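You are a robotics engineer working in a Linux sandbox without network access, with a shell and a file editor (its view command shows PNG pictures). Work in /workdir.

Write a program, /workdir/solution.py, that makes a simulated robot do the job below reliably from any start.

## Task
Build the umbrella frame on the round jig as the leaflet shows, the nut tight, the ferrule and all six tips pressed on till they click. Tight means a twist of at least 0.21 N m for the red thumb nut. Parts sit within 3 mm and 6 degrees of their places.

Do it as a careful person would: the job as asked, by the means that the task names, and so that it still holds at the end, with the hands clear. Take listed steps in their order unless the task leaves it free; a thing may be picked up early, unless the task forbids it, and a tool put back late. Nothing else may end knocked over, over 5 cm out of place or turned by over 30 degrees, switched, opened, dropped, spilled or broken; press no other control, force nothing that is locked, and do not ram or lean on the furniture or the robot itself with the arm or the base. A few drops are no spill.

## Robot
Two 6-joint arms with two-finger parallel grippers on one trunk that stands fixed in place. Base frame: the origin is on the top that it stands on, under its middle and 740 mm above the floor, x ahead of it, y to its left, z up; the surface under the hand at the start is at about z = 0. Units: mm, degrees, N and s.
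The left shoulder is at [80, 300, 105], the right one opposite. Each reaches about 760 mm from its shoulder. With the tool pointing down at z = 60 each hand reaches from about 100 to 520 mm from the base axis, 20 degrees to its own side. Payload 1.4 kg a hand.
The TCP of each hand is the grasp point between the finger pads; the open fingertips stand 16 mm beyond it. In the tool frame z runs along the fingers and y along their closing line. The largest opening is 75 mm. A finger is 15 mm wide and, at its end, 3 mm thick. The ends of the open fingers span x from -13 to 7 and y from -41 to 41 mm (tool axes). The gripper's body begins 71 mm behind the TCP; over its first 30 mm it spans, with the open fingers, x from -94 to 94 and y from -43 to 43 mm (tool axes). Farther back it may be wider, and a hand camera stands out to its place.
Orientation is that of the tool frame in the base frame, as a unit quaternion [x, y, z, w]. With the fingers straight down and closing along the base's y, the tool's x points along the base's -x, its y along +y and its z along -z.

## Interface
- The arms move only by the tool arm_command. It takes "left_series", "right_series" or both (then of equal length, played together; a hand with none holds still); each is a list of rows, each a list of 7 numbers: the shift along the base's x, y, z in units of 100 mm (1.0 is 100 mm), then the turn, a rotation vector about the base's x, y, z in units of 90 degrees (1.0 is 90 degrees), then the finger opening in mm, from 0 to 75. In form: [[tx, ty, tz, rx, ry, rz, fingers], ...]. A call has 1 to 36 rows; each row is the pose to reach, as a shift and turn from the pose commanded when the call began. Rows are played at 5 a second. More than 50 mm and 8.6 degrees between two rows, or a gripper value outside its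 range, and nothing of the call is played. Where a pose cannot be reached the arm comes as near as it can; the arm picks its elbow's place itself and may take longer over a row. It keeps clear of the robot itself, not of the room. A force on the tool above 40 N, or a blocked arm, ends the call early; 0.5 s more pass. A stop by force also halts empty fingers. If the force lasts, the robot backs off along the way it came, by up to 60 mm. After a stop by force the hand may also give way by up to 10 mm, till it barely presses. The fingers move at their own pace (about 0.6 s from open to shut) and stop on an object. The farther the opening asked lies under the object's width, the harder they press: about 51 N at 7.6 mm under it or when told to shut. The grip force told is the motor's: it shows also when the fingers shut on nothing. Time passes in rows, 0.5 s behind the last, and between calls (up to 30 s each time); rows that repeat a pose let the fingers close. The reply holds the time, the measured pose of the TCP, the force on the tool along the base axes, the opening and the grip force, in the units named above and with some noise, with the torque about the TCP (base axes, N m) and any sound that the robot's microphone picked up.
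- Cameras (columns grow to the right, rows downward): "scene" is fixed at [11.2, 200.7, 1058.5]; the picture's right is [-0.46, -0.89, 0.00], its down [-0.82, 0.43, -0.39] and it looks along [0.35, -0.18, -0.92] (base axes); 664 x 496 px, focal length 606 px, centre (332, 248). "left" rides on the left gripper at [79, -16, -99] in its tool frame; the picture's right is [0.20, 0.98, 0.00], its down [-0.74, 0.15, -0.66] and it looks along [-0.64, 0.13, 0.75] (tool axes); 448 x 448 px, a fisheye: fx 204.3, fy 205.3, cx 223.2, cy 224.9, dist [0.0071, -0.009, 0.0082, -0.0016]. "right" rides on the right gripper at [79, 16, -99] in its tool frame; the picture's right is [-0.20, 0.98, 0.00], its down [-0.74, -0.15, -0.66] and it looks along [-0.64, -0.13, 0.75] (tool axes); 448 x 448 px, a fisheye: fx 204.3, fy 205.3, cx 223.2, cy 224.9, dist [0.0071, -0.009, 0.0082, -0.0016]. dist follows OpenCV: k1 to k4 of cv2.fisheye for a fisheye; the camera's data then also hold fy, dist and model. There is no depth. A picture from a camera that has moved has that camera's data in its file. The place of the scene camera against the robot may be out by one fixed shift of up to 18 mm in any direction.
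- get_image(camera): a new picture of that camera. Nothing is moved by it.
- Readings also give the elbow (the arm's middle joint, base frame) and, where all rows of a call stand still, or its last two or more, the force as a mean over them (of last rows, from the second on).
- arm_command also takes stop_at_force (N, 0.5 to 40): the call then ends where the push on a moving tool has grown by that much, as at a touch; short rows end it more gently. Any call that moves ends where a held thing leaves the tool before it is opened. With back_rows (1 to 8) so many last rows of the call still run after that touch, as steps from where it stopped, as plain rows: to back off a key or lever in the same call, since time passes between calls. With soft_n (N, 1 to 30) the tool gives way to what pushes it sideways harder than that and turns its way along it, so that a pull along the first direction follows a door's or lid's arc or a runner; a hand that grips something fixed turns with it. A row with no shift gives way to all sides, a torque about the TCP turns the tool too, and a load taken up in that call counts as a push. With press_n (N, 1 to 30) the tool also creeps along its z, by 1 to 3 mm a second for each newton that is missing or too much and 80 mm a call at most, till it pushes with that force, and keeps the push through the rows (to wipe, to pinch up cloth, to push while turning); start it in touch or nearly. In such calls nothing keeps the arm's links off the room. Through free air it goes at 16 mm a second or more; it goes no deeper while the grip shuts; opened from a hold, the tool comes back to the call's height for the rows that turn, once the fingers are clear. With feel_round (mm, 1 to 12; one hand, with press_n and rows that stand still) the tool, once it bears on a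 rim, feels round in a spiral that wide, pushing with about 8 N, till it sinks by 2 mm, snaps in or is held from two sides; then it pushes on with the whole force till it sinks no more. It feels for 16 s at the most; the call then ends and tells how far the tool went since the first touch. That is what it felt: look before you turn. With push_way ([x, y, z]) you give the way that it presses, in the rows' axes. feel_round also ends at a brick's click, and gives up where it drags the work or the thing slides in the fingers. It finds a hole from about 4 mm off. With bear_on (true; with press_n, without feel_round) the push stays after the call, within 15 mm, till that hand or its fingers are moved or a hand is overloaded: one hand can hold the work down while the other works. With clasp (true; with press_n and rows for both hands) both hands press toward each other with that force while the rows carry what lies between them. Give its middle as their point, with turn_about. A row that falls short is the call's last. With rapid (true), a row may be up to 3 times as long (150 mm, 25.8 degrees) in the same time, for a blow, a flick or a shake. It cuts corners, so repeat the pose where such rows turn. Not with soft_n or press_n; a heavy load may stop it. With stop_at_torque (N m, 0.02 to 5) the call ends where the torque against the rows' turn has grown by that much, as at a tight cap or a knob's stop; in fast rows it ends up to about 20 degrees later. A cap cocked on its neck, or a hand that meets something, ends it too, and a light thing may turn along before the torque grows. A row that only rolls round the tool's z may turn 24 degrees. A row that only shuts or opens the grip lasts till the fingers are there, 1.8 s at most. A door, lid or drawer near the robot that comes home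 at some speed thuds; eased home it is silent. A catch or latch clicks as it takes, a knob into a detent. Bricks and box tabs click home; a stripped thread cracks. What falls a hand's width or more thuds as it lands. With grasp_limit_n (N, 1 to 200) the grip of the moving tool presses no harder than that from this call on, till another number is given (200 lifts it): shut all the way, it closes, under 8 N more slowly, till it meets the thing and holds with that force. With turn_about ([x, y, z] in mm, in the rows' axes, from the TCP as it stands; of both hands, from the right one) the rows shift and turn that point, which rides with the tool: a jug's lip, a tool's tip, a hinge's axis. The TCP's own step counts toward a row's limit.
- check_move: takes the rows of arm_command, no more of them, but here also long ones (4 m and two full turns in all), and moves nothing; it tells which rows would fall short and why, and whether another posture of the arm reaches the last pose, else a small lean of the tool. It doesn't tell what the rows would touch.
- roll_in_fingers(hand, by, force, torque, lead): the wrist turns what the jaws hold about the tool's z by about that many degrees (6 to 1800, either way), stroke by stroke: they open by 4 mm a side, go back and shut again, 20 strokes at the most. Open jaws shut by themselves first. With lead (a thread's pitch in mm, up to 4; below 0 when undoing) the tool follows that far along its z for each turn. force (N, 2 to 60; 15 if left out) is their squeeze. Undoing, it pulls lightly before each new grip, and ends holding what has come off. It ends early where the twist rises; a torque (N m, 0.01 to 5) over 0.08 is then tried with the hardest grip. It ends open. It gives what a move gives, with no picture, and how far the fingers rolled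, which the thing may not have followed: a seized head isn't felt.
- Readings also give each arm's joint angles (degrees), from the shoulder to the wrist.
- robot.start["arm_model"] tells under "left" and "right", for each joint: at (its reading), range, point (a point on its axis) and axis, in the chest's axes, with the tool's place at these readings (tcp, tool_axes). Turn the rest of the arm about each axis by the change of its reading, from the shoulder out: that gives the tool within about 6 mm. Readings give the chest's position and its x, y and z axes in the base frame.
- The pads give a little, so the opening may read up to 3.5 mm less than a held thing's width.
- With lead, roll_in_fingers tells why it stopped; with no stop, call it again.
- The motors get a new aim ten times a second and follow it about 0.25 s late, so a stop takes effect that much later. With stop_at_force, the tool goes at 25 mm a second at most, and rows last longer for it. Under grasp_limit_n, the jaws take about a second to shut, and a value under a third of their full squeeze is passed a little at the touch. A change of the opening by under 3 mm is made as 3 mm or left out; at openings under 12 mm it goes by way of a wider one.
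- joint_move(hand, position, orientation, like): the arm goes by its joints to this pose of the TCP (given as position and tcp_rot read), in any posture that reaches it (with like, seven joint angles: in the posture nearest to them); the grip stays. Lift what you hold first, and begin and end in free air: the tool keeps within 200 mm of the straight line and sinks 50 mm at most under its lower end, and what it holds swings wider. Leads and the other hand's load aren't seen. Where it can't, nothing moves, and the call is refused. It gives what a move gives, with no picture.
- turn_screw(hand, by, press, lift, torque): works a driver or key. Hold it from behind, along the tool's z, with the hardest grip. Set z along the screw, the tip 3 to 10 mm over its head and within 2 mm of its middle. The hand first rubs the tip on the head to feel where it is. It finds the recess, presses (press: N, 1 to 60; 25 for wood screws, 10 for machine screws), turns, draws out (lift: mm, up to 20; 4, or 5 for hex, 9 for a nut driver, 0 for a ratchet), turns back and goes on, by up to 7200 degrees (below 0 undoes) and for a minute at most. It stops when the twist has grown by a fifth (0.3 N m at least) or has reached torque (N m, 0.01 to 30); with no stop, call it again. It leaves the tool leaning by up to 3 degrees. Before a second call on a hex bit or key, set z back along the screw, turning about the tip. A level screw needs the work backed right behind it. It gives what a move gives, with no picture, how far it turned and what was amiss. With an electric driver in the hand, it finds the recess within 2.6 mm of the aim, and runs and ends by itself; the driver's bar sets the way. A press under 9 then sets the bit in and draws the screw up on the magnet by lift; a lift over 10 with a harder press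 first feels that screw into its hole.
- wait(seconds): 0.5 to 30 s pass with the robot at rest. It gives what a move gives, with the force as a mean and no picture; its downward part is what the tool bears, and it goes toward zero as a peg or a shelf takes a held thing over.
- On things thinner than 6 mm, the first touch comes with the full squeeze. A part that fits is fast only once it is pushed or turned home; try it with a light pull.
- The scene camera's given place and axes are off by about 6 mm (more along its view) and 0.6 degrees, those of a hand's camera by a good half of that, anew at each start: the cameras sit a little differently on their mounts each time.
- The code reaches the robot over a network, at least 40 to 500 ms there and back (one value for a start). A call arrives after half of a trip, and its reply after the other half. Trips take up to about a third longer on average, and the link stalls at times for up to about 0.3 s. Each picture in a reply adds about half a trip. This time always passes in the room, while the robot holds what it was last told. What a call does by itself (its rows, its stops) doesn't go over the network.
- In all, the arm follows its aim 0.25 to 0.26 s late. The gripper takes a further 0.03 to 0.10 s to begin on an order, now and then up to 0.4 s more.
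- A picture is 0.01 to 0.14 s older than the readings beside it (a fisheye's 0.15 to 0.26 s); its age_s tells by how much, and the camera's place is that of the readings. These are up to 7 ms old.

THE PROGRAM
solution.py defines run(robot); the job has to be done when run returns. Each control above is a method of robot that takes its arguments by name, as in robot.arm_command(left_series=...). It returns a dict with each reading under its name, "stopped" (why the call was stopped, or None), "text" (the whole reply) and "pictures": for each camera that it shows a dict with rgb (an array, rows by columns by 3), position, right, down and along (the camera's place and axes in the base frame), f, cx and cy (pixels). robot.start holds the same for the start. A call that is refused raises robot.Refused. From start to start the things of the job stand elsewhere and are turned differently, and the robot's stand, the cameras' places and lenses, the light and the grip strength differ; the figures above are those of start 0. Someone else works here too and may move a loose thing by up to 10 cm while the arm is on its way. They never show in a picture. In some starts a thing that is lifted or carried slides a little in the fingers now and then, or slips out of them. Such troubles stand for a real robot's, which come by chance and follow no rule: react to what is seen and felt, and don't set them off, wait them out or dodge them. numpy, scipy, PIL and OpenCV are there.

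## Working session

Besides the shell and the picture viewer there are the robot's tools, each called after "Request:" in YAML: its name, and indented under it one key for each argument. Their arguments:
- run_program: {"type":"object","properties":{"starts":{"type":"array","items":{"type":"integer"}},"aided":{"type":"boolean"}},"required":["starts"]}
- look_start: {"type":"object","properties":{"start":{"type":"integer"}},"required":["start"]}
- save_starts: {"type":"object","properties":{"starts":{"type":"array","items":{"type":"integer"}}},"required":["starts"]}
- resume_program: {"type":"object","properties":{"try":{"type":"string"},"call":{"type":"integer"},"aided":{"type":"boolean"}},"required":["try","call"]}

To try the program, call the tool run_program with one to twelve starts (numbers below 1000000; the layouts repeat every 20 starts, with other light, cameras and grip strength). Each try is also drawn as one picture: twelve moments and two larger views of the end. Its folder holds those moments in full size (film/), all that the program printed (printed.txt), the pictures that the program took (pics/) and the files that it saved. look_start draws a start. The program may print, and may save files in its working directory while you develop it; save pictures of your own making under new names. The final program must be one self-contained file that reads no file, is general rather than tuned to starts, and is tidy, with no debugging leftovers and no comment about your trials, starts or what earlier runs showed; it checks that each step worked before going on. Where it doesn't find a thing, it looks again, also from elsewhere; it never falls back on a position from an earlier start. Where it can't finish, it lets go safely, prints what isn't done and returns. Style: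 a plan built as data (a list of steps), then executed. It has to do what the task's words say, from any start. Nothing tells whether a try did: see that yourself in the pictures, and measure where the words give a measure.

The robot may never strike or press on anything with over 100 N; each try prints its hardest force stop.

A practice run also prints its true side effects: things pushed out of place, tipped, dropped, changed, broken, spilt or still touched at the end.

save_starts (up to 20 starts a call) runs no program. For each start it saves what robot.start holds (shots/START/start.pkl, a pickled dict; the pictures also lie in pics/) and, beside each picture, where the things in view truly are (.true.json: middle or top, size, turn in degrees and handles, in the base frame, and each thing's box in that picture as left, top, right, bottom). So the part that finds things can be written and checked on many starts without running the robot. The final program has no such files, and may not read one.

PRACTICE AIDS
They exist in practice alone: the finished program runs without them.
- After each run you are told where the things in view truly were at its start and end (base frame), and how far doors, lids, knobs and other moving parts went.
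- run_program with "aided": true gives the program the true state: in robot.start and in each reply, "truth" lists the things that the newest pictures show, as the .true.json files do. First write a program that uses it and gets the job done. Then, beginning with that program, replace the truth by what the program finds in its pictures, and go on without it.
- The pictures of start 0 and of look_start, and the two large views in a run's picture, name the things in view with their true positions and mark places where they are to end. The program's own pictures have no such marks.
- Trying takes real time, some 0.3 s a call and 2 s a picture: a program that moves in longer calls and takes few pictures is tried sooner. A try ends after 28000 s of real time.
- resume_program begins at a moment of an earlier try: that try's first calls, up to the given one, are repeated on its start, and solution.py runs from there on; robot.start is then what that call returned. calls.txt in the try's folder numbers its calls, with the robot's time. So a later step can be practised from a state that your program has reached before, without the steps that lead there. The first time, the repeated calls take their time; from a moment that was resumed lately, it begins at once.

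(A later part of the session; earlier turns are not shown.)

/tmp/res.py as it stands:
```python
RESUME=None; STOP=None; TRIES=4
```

Request:
run_program:
  starts: [21,22,23,24]

```text
start 21: the program ran to its end; ended at 434 s after 229 calls; force stops 0; side effects: none; picture: runs/042_start21/film.png
truly, at the start (base frame, mm): umbrella shaft middle [456.0, 440.0, 81.0], turned -88.0 degrees; black runner middle [142.0, 190.0, 16.0], turned -33.0 degrees; cream spacer middle [201.0, -40.0, 10.0], turned 4.0 degrees; white crown middle [243.0, 182.0, 8.0], turned 24.0 degrees; black rib middle [192.0, -248.0, 20.0], turned 100.0 degrees; black rib middle [230.0, -245.0, 20.0], turned 100.0 degrees; black rib middle [268.0, -241.0, 20.0], turned 100.0 degrees; black rib middle [305.0, -229.0, 20.0], turned 100.0 degrees; black rib middle [342.0, -225.0, 20.0], turned 100.0 degrees; black rib middle [380.0, -222.0, 20.0], turned 100.0 degrees; black cover middle [235.0, 358.0, 4.0], turned 97.0 degrees; blue washer middle [336.0, 353.0, 4.0], turned 125.0 degrees; yellow tip middle [460.0, 395.0, 16.0], turned -88.0 degrees; yellow tip middle [461.0, 362.0, 16.0], turned -88.0 degrees; yellow tip middle [462.0, 329.0, 16.0], turned -88.0 degrees; yellow tip middle [464.0, 296.0, 16.0], turned -88.0 degrees
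truly, at the end (base frame, mm): umbrella shaft middle [360.0, 0.0, 85.0], turned -150.0 degrees; black runner middle [361.0, 1.0, 62.0], turned -64.0 degrees; cream spacer middle [360.0, 0.0, 88.0], turned 19.0 degrees; white crown middle [360.0, 0.0, 106.0], turned -31.0 degrees; black rib middle [431.0, 40.0, 109.0], turned 24.0 degrees; black rib middle [230.0, -245.0, 20.0], turned 120.0 degrees; black rib middle [268.0, -241.0, 20.0], turned 111.0 degrees; black rib middle [361.0, 83.0, 109.0], turned 100.0 degrees; black rib middle [342.0, -225.0, 20.0], turned 120.0 degrees; black rib middle [380.0, -222.0, 20.0], turned 111.0 degrees; black cover middle [235.0, 358.0, 4.0], turned 97.0 degrees; blue washer middle [336.0, 353.0, 4.0], turned 125.0 degrees; red thumb nut middle [287.0, 278.0, 7.0], turned -28.0 degrees; black ferrule middle [191.0, -77.0, 7.0], turned -174.0 degrees; rib board middle [285.0, -226.0, 8.0], turned -80.0 degrees; tip board middle [459.0, 340.0, 15.0], turned -87.0 degrees
 77 89 95 94 70 82 93 91 [-0.7 -0.4 -9.3  0.2  0.2  0. ] inhand [ 0.5 -0.2  0.1 -0.4] 
  home [-0.7 -0.4 -0.3  0.2  0.2  0. ] [0.4, 0.0, 0.7] []
DONE rib 1 195 367.3
take rib right 198 match 1.00 [ 2.4 -0.1 -0.7 -0.   0.1 -0. ]
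  miss [ 0.1  0.4 -1.2  0.1  0.  -0. ] width 4.7 F [-0.3, -0.5, 0.2]
  witness 80 0.87 -> 0.18 1 [ 63. -25. 134.  46. 101. -98.] [-77. 159.  96.]
  first tilt 30 [ 48.  34.  57.  65.  70. -37.]
  watch 207 79 93 97 96 72 97 95 95 [-2.  -0.  14.8 -0.4 -0.1  0.1] inhand [-0.4 -0.1 -1.5  0.2] 
  watch 210 87 93 97 93 75 100 94 95 [-0.6 -0.   4.1  0.  -0.1 -0.2] inhand [-0.3 -0.1 -1.5  0.1] 
  enter [ 0.5 -0.8 -9.  -0.1 -0.  -0.2] [1.8, 1.7, 1.9] []
  watch 213 85 96 97 96 89 93 95 94 [ 0.3 -0.4 -9.4  0.2 -0.2  0.2] inhand [-0.1 -0.2 -1.3  0. ] 
  home [ 0.3 -0.6 -0.5  0.2 -0.2  0.2] [2.0, 2.0, 1.4] []
DONE rib 2 217 412.8
SETBACK rib 3 217 no grip serves for the rib 3
SETBACK rib 3 221 no grip serves for the rib 3
SETBACK rib 3 225 no grip serves for the rib 3
SETBACK rib 3 229 no grip serves for the rib 3
GAVE UP no grip serves for the rib 3
















































































































































































































































































































































































































































































































































































































































































































































































































































































































































































































































































































































































































































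 last ['rib 2'] real 300 cpu 42 ('rib 3', 217, 'no grip serves for the rib 3') ('rib 3', 221, 'no grip serves for the rib 3') ('rib 3', 225, 'no grip serves for the rib 3') ('rib 3', 229, 'no grip serves for the rib 3')

start 22: the program ran to its end; ended at 1112 s after 524 calls; force stops 0; side effects: none; picture: runs/042_start22/film.png
truly, at the start (base frame, mm): umbrella shaft middle [463.0, 322.0, 81.0], turned -96.0 degrees; black runner middle [457.0, -151.0, 16.0], turned 21.0 degrees; cream spacer middle [187.0, 13.0, 10.0], turned 40.0 degrees; white crown middle [164.0, 159.0, 8.0], turned -56.0 degrees; black rib middle [350.0, -415.0, 20.0], turned 121.0 degrees; black rib middle [384.0, -398.0, 20.0], turned 121.0 degrees; black rib middle [419.0, -381.0, 20.0], turned 121.0 degrees; black rib middle [448.0, -356.0, 20.0], turned 121.0 degrees; black rib middle [482.0, -339.0, 20.0], turned 121.0 degrees; black rib middle [516.0, -322.0, 20.0], turned 121.0 degrees; black cover middle [301.0, 119.0, 4.0], turned 131.0 degrees; blue washer middle [123.0, 14.0, 4.0], turned -59.0 degrees; yellow tip middle [460.0, 277.0, 16.0], turned -96.0 degrees; yellow tip middle [457.0, 244.0, 16.0], turned -96.0 degrees; yellow tip middle [454.0, 212.0, 16.0], turned -96.0 degrees; yellow tip middle [450.0, 179.0, 16.0], turned -96.0 degrees
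truly, at the end (base frame, mm): black runner middle [360.0, -50.0, 62.0], turned 19.0 degrees; cream spacer middle [360.0, -50.0, 88.0], turned 9.0 degrees; white crown middle [360.0, -50.0, 106.0], turned -91.0 degrees; black rib middle [432.0, -12.0, 109.0], turned 19.0 degrees; black rib middle [364.0, 32.0, 109.0], turned 65.0 degrees; black rib middle [291.0, -6.0, 109.0], turned 134.0 degrees; black rib middle [356.0, -132.0, 109.0], turned -71.0 degrees; black rib middle [287.0, -88.0, 109.0], turned -148.0 degrees; black rib middle [429.0, -94.0, 109.0], turned -16.0 degrees; black cover middle [360.0, -50.0, 118.0], turned 98.0 degrees; blue washer middle [359.0, -50.0, 126.0], turned -121.0 degrees; yellow tip middle [459.0, 277.0, 16.0], turned -95.0 degrees; yellow tip middle [456.0, 244.0, 16.0], turned -95.0 degrees; yellow tip middle [453.0, 211.0, 16.0], turned -95.0 degrees; yellow tip middle [450.0, 179.0, 16.0], turned -95.0 degrees; yellow tip middle [447.0, 146.0, 16.0], turned -95.0 degrees
 gap 3.00 [0.14, 0.05, 0.13] [-2.8, -6.1, -0.6] None []
  stroke 469 gap 2.51 [0.07, 0.0, 0.06] [-1.6, -3.2, -0.4] None []
  stroke 474 gap 1.97 [0.05, -0.06, 0.11] [-0.5, -3.9, -0.5] None []
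  stroke 479 gap 1.48 [0.07, -0.1, 0.02] [-3.5, -5.3, -0.1] None []
  stroke 484 gap 0.90 [0.04, 0.12, 0.13] [2.4, 0.6, 0.9] None []
  stroke 489 gap 0.54 [-0.01, 0.0, 0.12] [-1.6, -3.7, 0.1] None []
  stroke 494 gap 0.10 [0.0, 0.01, 0.07] [-0.4, -1.3, -1.0] None []
  stroke 499 gap -0.22 [0.05, 0.1, 0.14] [0.0, -1.1, -0.1] stopped in row 18  []
  stroke 504 gap -0.31 [-0.08, 0.07, 0.08] [-2.5, -0.9, -0.5] stopped in row 4 ( []
  swings 506 [-6.3 -6.7 -6.4 -6.8 -4.6]
  untwist -2.5 [0.07, -0.03, 0.0]
  swings 510 [-6.3 -6.6 -6.6 -7.  -4.9]
DONE nut tight 511 1083.9
SETBACK ferrule 511 no grip serves for the ferrule
SETBACK ferrule 516 no grip serves for the ferrule
SETBACK ferrule 520 no grip serves for the ferrule
SETBACK ferrule 524 no grip serves for the ferrule
GAVE UP no grip serves for the ferrule
















































































































































































































































































































































































































































































































































































































































































































































































































































































































































































































































































































































































































































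 last ['nut tight'] real 905 cpu 67 ('cover', 314, 'the cover is not where it was seen') ('ferrule', 511, 'no grip serves for the ferrule') ('ferrule', 516, 'no grip serves for the ferrule') ('ferrule', 520, 'no grip serves for the ferrule') ('ferrule', 524, 'no grip serves for the ferrule')

start 23: the program ran to its end; ended at 1055 s after 509 calls; force stops 0; side effects: none; picture: runs/042_start23/film.png
truly, at the start (base frame, mm): umbrella shaft middle [366.0, 216.0, 81.0], turned -90.0 degrees; black runner middle [207.0, -23.0, 16.0], turned -21.0 degrees; cream spacer middle [285.0, 175.0, 10.0], turned 79.0 degrees; white crown middle [136.0, 83.0, 8.0], turned 47.0 degrees; black rib middle [198.0, -432.0, 20.0], turned 117.0 degrees; black rib middle [233.0, -417.0, 20.0], turned 117.0 degrees; black rib middle [269.0, -403.0, 20.0], turned 117.0 degrees; black rib middle [300.0, -381.0, 20.0], turned 117.0 degrees; black rib middle [335.0, -366.0, 20.0], turned 117.0 degrees; black rib middle [370.0, -352.0, 20.0], turned 117.0 degrees; black cover middle [226.0, 171.0, 4.0], turned 100.0 degrees; blue washer middle [483.0, 3.0, 4.0], turned -173.0 degrees; yellow tip middle [367.0, 171.0, 16.0], turned -90.0 degrees; yellow tip middle [367.0, 138.0, 16.0], turned -90.0 degrees; yellow tip middle [367.0, 105.0, 16.0], turned -90.0 degrees; yellow tip middle [367.0, 72.0, 16.0], turned -90.0 degrees
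truly, at the end (base frame, mm): umbrella shaft middle [360.0, -150.0, 85.0], turned -151.0 degrees; black runner middle [361.0, -150.0, 62.0], turned -65.0 degrees; white crown middle [360.0, -150.0, 106.0], turned -33.0 degrees; black rib middle [291.0, -106.0, 109.0], turned 164.0 degrees; black rib middle [433.0, -112.0, 109.0], turned 43.0 degrees; black rib middle [364.0, -68.0, 109.0], turned 118.0 degrees; black rib middle [356.0, -232.0, 109.0], turned -123.0 degrees; black rib middle [287.0, -188.0, 109.0], turned -172.0 degrees; black rib middle [429.0, -194.0, 109.0], turned -46.0 degrees; black cover middle [360.0, -150.0, 118.0], turned 55.0 degrees; blue washer middle [360.0, -150.0, 126.0], turned -131.0 degrees; yellow tip middle [367.0, 171.0, 16.0], turned -90.0 degrees; yellow tip middle [367.0, 138.0, 16.0], turned -90.0 degrees; yellow tip middle [367.0, 105.0, 16.0], turned -90.0 degrees; yellow tip middle [367.0, 72.0, 16.0], turned -90.0 degrees; yellow tip middle [367.0, 39.0, 16.0], turned -90.0 degrees
 -0.02] [-5.2, -2.2, 0.3] None []
  stroke 450 gap 3.07 [0.07, 0.02, 0.04] [1.6, -0.2, -0.7] None []
  stroke 455 gap 2.53 [0.05, 0.01, 0.08] [3.3, 2.2, 1.3] None []
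  stroke 460 gap 1.95 [0.07, -0.05, 0.11] [-2.7, -3.3, 0.5] None []
  stroke 465 gap 1.51 [0.05, 0.09, 0.08] [3.7, 1.6, 2.2] None []
  stroke 470 gap 0.91 [-0.02, 0.05, 0.1] [0.1, -0.8, 0.8] None []
  stroke 475 gap 0.43 [-0.02, 0.01, 0.1] [-4.1, -2.2, -0.2] None []
  stroke 480 gap 0.09 [-0.01, 0.03, 0.07] [-1.2, -1.5, 0.1] None []
  stroke 485 gap -0.06 [0.07, 0.02, 0.08] [0.7, -0.9, 0.4] stopped in row 19  []
  stroke 490 gap -0.37 [0.01, 0.01, -0.03] [-2.3, -1.1, -0.1] stopped in row 4 ( []
  swings 492 [-6.2 -7.  -6.5 -6.8 -6.7 -5.5]
  untwist -2.6 [0.03, -0.02, 0.01]
  swings 496 [-6.4 -6.7 -6.7 -7.1 -7.  -6.2]
DONE nut tight 497 1033.9
SETBACK ferrule 497 no grip serves for the ferrule
SETBACK ferrule 501 no grip serves for the ferrule
SETBACK ferrule 505 no grip serves for the ferrule
SETBACK ferrule 509 no grip serves for the ferrule
GAVE UP no grip serves for the ferrule
















































































































































































































































































































































































































































































































































































































































































































































































































































































































































































































































































































































































































































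 last ['nut tight'] real 884 cpu 62 ('ferrule', 497, 'no grip serves for the ferrule') ('ferrule', 501, 'no grip serves for the ferrule') ('ferrule', 505, 'no grip serves for the ferrule') ('ferrule', 509, 'no grip serves for the ferrule')

start 24: the program ran to its end; ended at 1132 s after 522 calls; force stops 0; side effects: none; picture: runs/042_start24/film.png
truly, at the start (base frame, mm): umbrella shaft middle [434.0, 383.0, 81.0], turned -104.0 degrees; black runner middle [309.0, 79.0, 16.0], turned 150.0 degrees; cream spacer middle [431.0, 117.0, 10.0], turned 18.0 degrees; white crown middle [95.0, 81.0, 8.0], turned -157.0 degrees; black rib middle [242.0, -379.0, 20.0], turned 109.0 degrees; black rib middle [279.0, -370.0, 20.0], turned 109.0 degrees; black rib middle [316.0, -361.0, 20.0], turned 109.0 degrees; black rib middle [350.0, -343.0, 20.0], turned 109.0 degrees; black rib middle [387.0, -334.0, 20.0], turned 109.0 degrees; black rib middle [424.0, -324.0, 20.0], turned 109.0 degrees; black cover middle [175.0, 188.0, 4.0], turned 5.0 degrees; blue washer middle [580.0, 213.0, 4.0], turned -142.0 degrees; yellow tip middle [424.0, 339.0, 16.0], turned -104.0 degrees; yellow tip middle [416.0, 307.0, 16.0], turned -104.0 degrees; yellow tip middle [408.0, 275.0, 16.0], turned -104.0 degrees; yellow tip middle [400.0, 243.0, 16.0], turned -104.0 degrees
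truly, at the end (base frame, mm): black runner middle [360.0, -50.0, 62.0], turned 135.0 degrees; cream spacer middle [360.0, -50.0, 88.0], turned 2.0 degrees; white crown middle [360.0, -50.0, 106.0], turned -152.0 degrees; black rib middle [433.0, -12.0, 109.0], turned 25.0 degrees; black rib middle [364.0, 32.0, 109.0], turned 101.0 degrees; black rib middle [291.0, -6.0, 109.0], turned 164.0 degrees; black rib middle [356.0, -132.0, 109.0], turned -109.0 degrees; black rib middle [429.0, -94.0, 109.0], turned -48.0 degrees; black rib middle [287.0, -88.0, 109.0], turned -152.0 degrees; black cover middle [360.0, -50.0, 118.0], turned -26.0 degrees; blue washer middle [360.0, -50.0, 126.0], turned -145.0 degrees; yellow tip middle [424.0, 339.0, 16.0], turned -104.0 degrees; yellow tip middle [416.0, 307.0, 16.0], turned -104.0 degrees; yellow tip middle [408.0, 275.0, 16.0], turned -104.0 degrees; yellow tip middle [400.0, 243.0, 16.0], turned -104.0 degrees; yellow tip middle [392.0, 211.0, 16.0], turned -104.0 degrees
3, 0.03] [-0.8, -3.0, -1.7] None []
  stroke 463 gap 3.10 [0.12, 0.01, 0.07] [-1.9, -4.1, -2.2] None []
  stroke 468 gap 2.58 [0.06, 0.09, 0.07] [3.1, 2.7, 0.7] None []
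  stroke 473 gap 2.16 [0.11, -0.06, 0.08] [-3.0, -5.0, -3.6] None []
  stroke 478 gap 1.46 [0.09, 0.0, 0.09] [-3.7, -5.9, -2.5] None []
  stroke 483 gap 1.06 [0.01, -0.01, 0.06] [-2.9, -6.7, -2.7] None []
  stroke 488 gap 0.69 [0.16, 0.0, 0.16] [1.4, -1.3, -1.6] None []
  stroke 493 gap 0.32 [0.05, -0.05, 0.14] [1.6, 0.2, -0.6] None []
  stroke 498 gap -0.06 [-0.02, 0.09, 0.12] [-1.5, -1.4, -0.3] stopped in row 10  []
  stroke 503 gap -0.08 [-0.02, 0.08, 0.07] [-1.3, -0.6, -0.6] stopped in row 4 ( []
  swings 505 [-6.2 -6.8 -6.9 -6.8 -3.9]
  untwist -2.6 [0.05, -0.01, -0.05]
  swings 509 [-6.5 -6.2 -7.  -7.  -4.3]
DONE nut tight 510 1108.6
SETBACK ferrule 510 no grip serves for the ferrule
SETBACK ferrule 514 no grip serves for the ferrule
SETBACK ferrule 518 no grip serves for the ferrule
SETBACK ferrule 522 no grip serves for the ferrule
GAVE UP no grip serves for the ferrule
















































































































































































































































































































































































































































































































































































































































































































































































































































































































































































































































































































































































































































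 last ['nut tight'] real 871 cpu 79 ('ferrule', 510, 'no grip serves for the ferrule') ('ferrule', 514, 'no grip serves for the ferrule') ('ferrule', 518, 'no grip serves for the ferrule') ('ferrule', 522, 'no grip serves for the ferrule')
```

```bash
cd /workdir; ls; wc -l p*.py t7.py tdev.py; cat rb.sh build.sh
```

```text
build.sh
c1.pkl
c1.py
c2.py
d1.py
d2.py
dev.py
dv.py
ex.py
f1.py
f2.py
g1.py
g2.py
g3.py
g4.py
k1.py
k2.py
k3.py
kin.py
l1.py
l2.py
l3.py
m1.py
m2.py
m3.py
montage.py
old
p1_geo.py
p2_fit.py
p3_models.py
p4_arm.py
p5_see.py
p6_plan.py
p7_work.py
pics
q1.py
q10.py
q11.py
q2.py
q3.py
q4.py
q5.py
q6.py
q7.py
q8.py
q9.py
rb.sh
runs
s1.py
shots
show.py
sim.py
solution.py
start0
t2.py
t3.py
t4.py
t5.py
t6.py
t7.py
t8.py
t9.py
tdev.py
tlog.py
v
v1.py
v2.py
v3.py
v4.py
   355 p1_geo.py
   127 p2_fit.py
   161 p3_models.py
   396 p4_arm.py
   394 p5_see.py
   137 p6_plan.py
   550 p7_work.py
    30 t7.py
    49 tdev.py
  2199 total
#!/bin/bash
# [STOP=n] [TRIES=n] rb.sh [state.pkl] : dev build, for resuming if a state is given
if [ -n "$1" ]; then R="'$(ls /workdir/runs/$1)'"; else R=None; fi
echo "RESUME=$R; STOP=${STOP:-None}; TRIES=${TRIES:-4}" > /tmp/res.py
ALARM=${ALARM:-1500} ./build.sh p[0-9]_*.py tdev.py /tmp/res.py ${TAIL:-t7.py} && python3 -c "import solution"
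#!/bin/bash
# usage: [ALARM=s] build.sh file... ; concatenates into solution.py, dropping local imports; adds a watchdog unless ALARM=0
cat "$@" | ALARM=${ALARM:-900} python3 -c "
import sys,re,os
out=[];skip=False
for l in sys.stdin:
    if l.startswith(\"if __name__\"): skip=True; continue
    if skip and (l.startswith(' ') or not l.strip()): continue
    skip=False
    if re.match(r'from (kin|ex|p\d\w*) import',l): continue
    out.append(l)
a=int(os.environ['ALARM'])
if a: out.append('''

import signal as _signal
def _late(*a): raise SystemExit('watchdog')
_signal.signal(_signal.SIGALRM,_late); _signal.alarm(%d)
'''%a)
open('/workdir/solution.py','w').write(''.join(out))"
```

```bash
cd /workdir; cat p6_plan.py
```

```text
from p5_see import *


# ---------------------------------------------------------------- choosing grips

PAD = grid((-6, 2), (6.1, 16.1), 0.5).reshape(-1, 3)[:, [0, 2, 1]]
SPARE_OPENING, SPARE_HEIGHT, REGRIP_COST = 12.0, 1.5, 5.0


def pinch(tilt, depth):
    """The tool's pose about a point that it grips, tilted, with its fingers reaching `depth` below that point."""
    T = spin(Y, 180 - tilt)
    level = place(T, np.concatenate(finger_edges(0, 1)))[:, 2].min() + depth
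    pad = place(T, PAD)
    return shift(-pad[np.argsort(abs(pad[:, 2] - level))[:20], 0].mean(), 0, -level) @ T


def poke(tilt):
    """The tool's pose about a point that its fingertips press on from above, tilted."""
    T = spin(Y, 180 - tilt)
    ends = place(T, np.concatenate(finger_edges(0, 1)))
    return shift(-ends[ends[:, 2] < ends[:, 2].min() + 2.5, 0].mean(), 0, -ends[:, 2].min()) @ T


def grips(part):
    """Poses of the tool on the part as it rests now, in the part's frame, and what each costs."""
    T, poses, costs = part.world(), [], []
    yaws = [heading(T[:, 0]) + 90] if part.upright() else heading(part.axis()) + np.array([0, 180])
    for rank, point in enumerate(place(T, part.kind.holds)):
        for yaw, tilt in itertools.product(yaws, np.arange(-42, 73, 6)):
            depth = min(point[2] - part.heights()[0] - part.kind.rails - SPARE_HEIGHT, 7)
            poses.append(inverse(T) @ pose(point) @ spin(Z, yaw) @ pinch(tilt, depth))
            costs.append((tilt / 35) ** 2 + 0.3 * rank)
    return np.array(poses), np.array(costs)


class Berth:
    """Where a part is taken from or brought to: its pose, the turns that leave it the same there,
    the straight way that leads out, and the force that it takes to go in."""

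    def __init__(self, kind, pose, turns, way, force=0.0):
        self.kind, self.pose, self.turns, self.way, self.force = kind, pose, turns, way, force

    @classmethod
    def on_top(cls, part):
        rise = 30 + max(0, part.heights()[1] - place(part.world(), part.kind.holds)[:, 2].min())
        return cls(part.kind, part.world(), part.kind.turns if part.upright() else np.eye(4)[None], rise * Z)

    def postures(self, arm, tools):
        """The joint angles along the way for each of the tool's poses, and what they cost."""
        shares = np.linspace(3 / length(self.way), 1, 2 + int(length(self.way) / 28))
        q = arm.backward(pose(shares[:, None] * self.way)[:, None] @ tools)
        room = slack(q).min(0)
        cost = (np.maximum(22 - room, 0) / 10) ** 2 + (length(tools[:, :3, 3] - arm.shoulder) / 500) ** 2
        cost += (q[0, :, 5] / 110) ** 2 + ((q[0, :, 4] - 90) / 70) ** 2
        fine = (room > 4) & (abs(np.diff(q, axis=0)).max((0, 2)) < 30)
        if self.force and fine.any():
            reserve = arm.strength(q[0, fine], self.pose[:3, 3], -unit(self.way)) / self.force
            cost[fine] += np.where(reserve > 1.15, (np.maximum(1.8 - reserve, 0) / 0.25) ** 2, np.inf)
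        return q, np.where(fine, cost, np.inf)

    def crowding(self, cell, arm, q, bodies):
        """What it costs that the open hand comes near to things in these postures."""
        gaps = cell.gaps(arm, q.reshape(-1, 6), self.kind.width + SPARE_OPENING, bodies=[*bodies, Part(self.kind, self.pose)])
        fingers, rest = gaps.reshape(2, len(q), -1).min(1)
        return np.where((fingers > 2) & (rest > 5), (np.maximum(14 - rest, 0) / 6) ** 2, np.inf)

    def costs(self, cell, arm, holds, bodies):
        """For each hold, the cost of the best turn and that turn. It is infinite where none is clear and in reach."""
        q, cost = self.postures(arm, combine(self.pose, self.turns, holds))
        pending = np.isfinite(cost)
        while True:
            turn = cost.reshape(len(self.turns), -1).argmin(0)
            best = turn * len(holds) + np.arange(len(holds))
            index = best[pending[best]]
            if not len(index):
                return cost[best], self.turns[turn]
            cost[index] += self.crowding(cell, arm, q[:, index], bodies)
            pending[index] = False


Carry = collections.namedtuple("Carry", "cost arm hold take_turn put_turn berth")


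def offers(cell, berth, holds, bodies, among=None):
    """The costs and turns at a berth, by arm and hold; `among` tells which of these are worth trying."""
    costs, turns = np.full((2, len(holds)), np.inf), np.zeros((2, len(holds), 4, 4))
    for i, arm in enumerate(cell.arms):
        index = np.arange(len(holds)) if among is None else np.flatnonzero(among[i])
        if len(index):
            costs[i, index], turns[i, index] = berth.costs(cell, arm, holds[index], bodies)
    return costs, turns


def best_tool(cell, berth, holds, bodies):
    """The arm and the pose of its tool that best serve at a berth."""
    costs, turns = offers(cell, berth, holds, bodies)
    i = np.unravel_index(costs.argmin(), costs.shape)
    if np.isinf(costs[i]):
        raise Setback(f"no hand gets at the {berth.kind.name}")
    return cell.arms[i[0]], berth.pose @ turns[i] @ holds[i[1]]


def free_places(cell, part):
    """Poses in which the part could rest on the table as it does now, the handiest first."""
    spots = grid((120, -320), (500, 321), 35).reshape(-1, 3)
    spots = spots[length(spots - cell.jig.pose[:3, 3]) > 165 + part.radius]
    for body in cell.stand, *cell.bodies:
        if body is not part:
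            local = place(inverse(body.world()), spots + 5 * Z)
            spots = spots[body.shape.distance(local, np.zeros(len(spots)), 200) > part.radius + 22]
    centred = shift(*-part.middle()[:2], -part.heights()[0]) @ part.world()
    for spot in spots[np.argsort(length(spots - (260, 0, 0)))][:36]:
        for yaw in [0] if part.upright() else range(0, 360, 30):
            yield pose(spot) @ spin(Z, yaw) @ centred


def plan_carry(cell, part, berth, stages=True, direct=True):
    """The best way to bring the part to the berth; or, if it needs a new grip, to a place on the table."""
    holds, hold_costs = grips(part)
    bodies = [body for body in cell.bodies if body is not part]
    take, take_turns = offers(cell, Berth.on_top(part), holds, bodies)
    put, put_turns = offers(cell, berth, holds, bodies)

    def carry(costs, turns, goal, further=0.0):
        i = np.unravel_index((take + hold_costs + costs).argmin(), take.shape)
        return Carry(take[i] + hold_costs[i[1]] + costs[i] + further, cell.arms[i[0]], holds[i[1]], take_turns[i], turns[i], goal)

    carries = [carry(put, put_turns, berth, 0 if direct else np.inf)]
    if stages and carries[0].cost > REGRIP_COST + 4 and np.isfinite(put).any() and np.isfinite(take).any():
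        for T in free_places(cell, part):
            stage = Berth.on_top(Part(part.kind, T))
            costs, turns = offers(cell, stage, holds, bodies, np.isfinite(take) | np.isfinite(put))
            carries.append(carry(costs, turns, stage, REGRIP_COST + (costs + hold_costs + put).min()))
            if sum(np.isfinite(entry.cost) for entry in carries) >= 25:
                break
    return min(carries, key=lambda entry: entry.cost)
```

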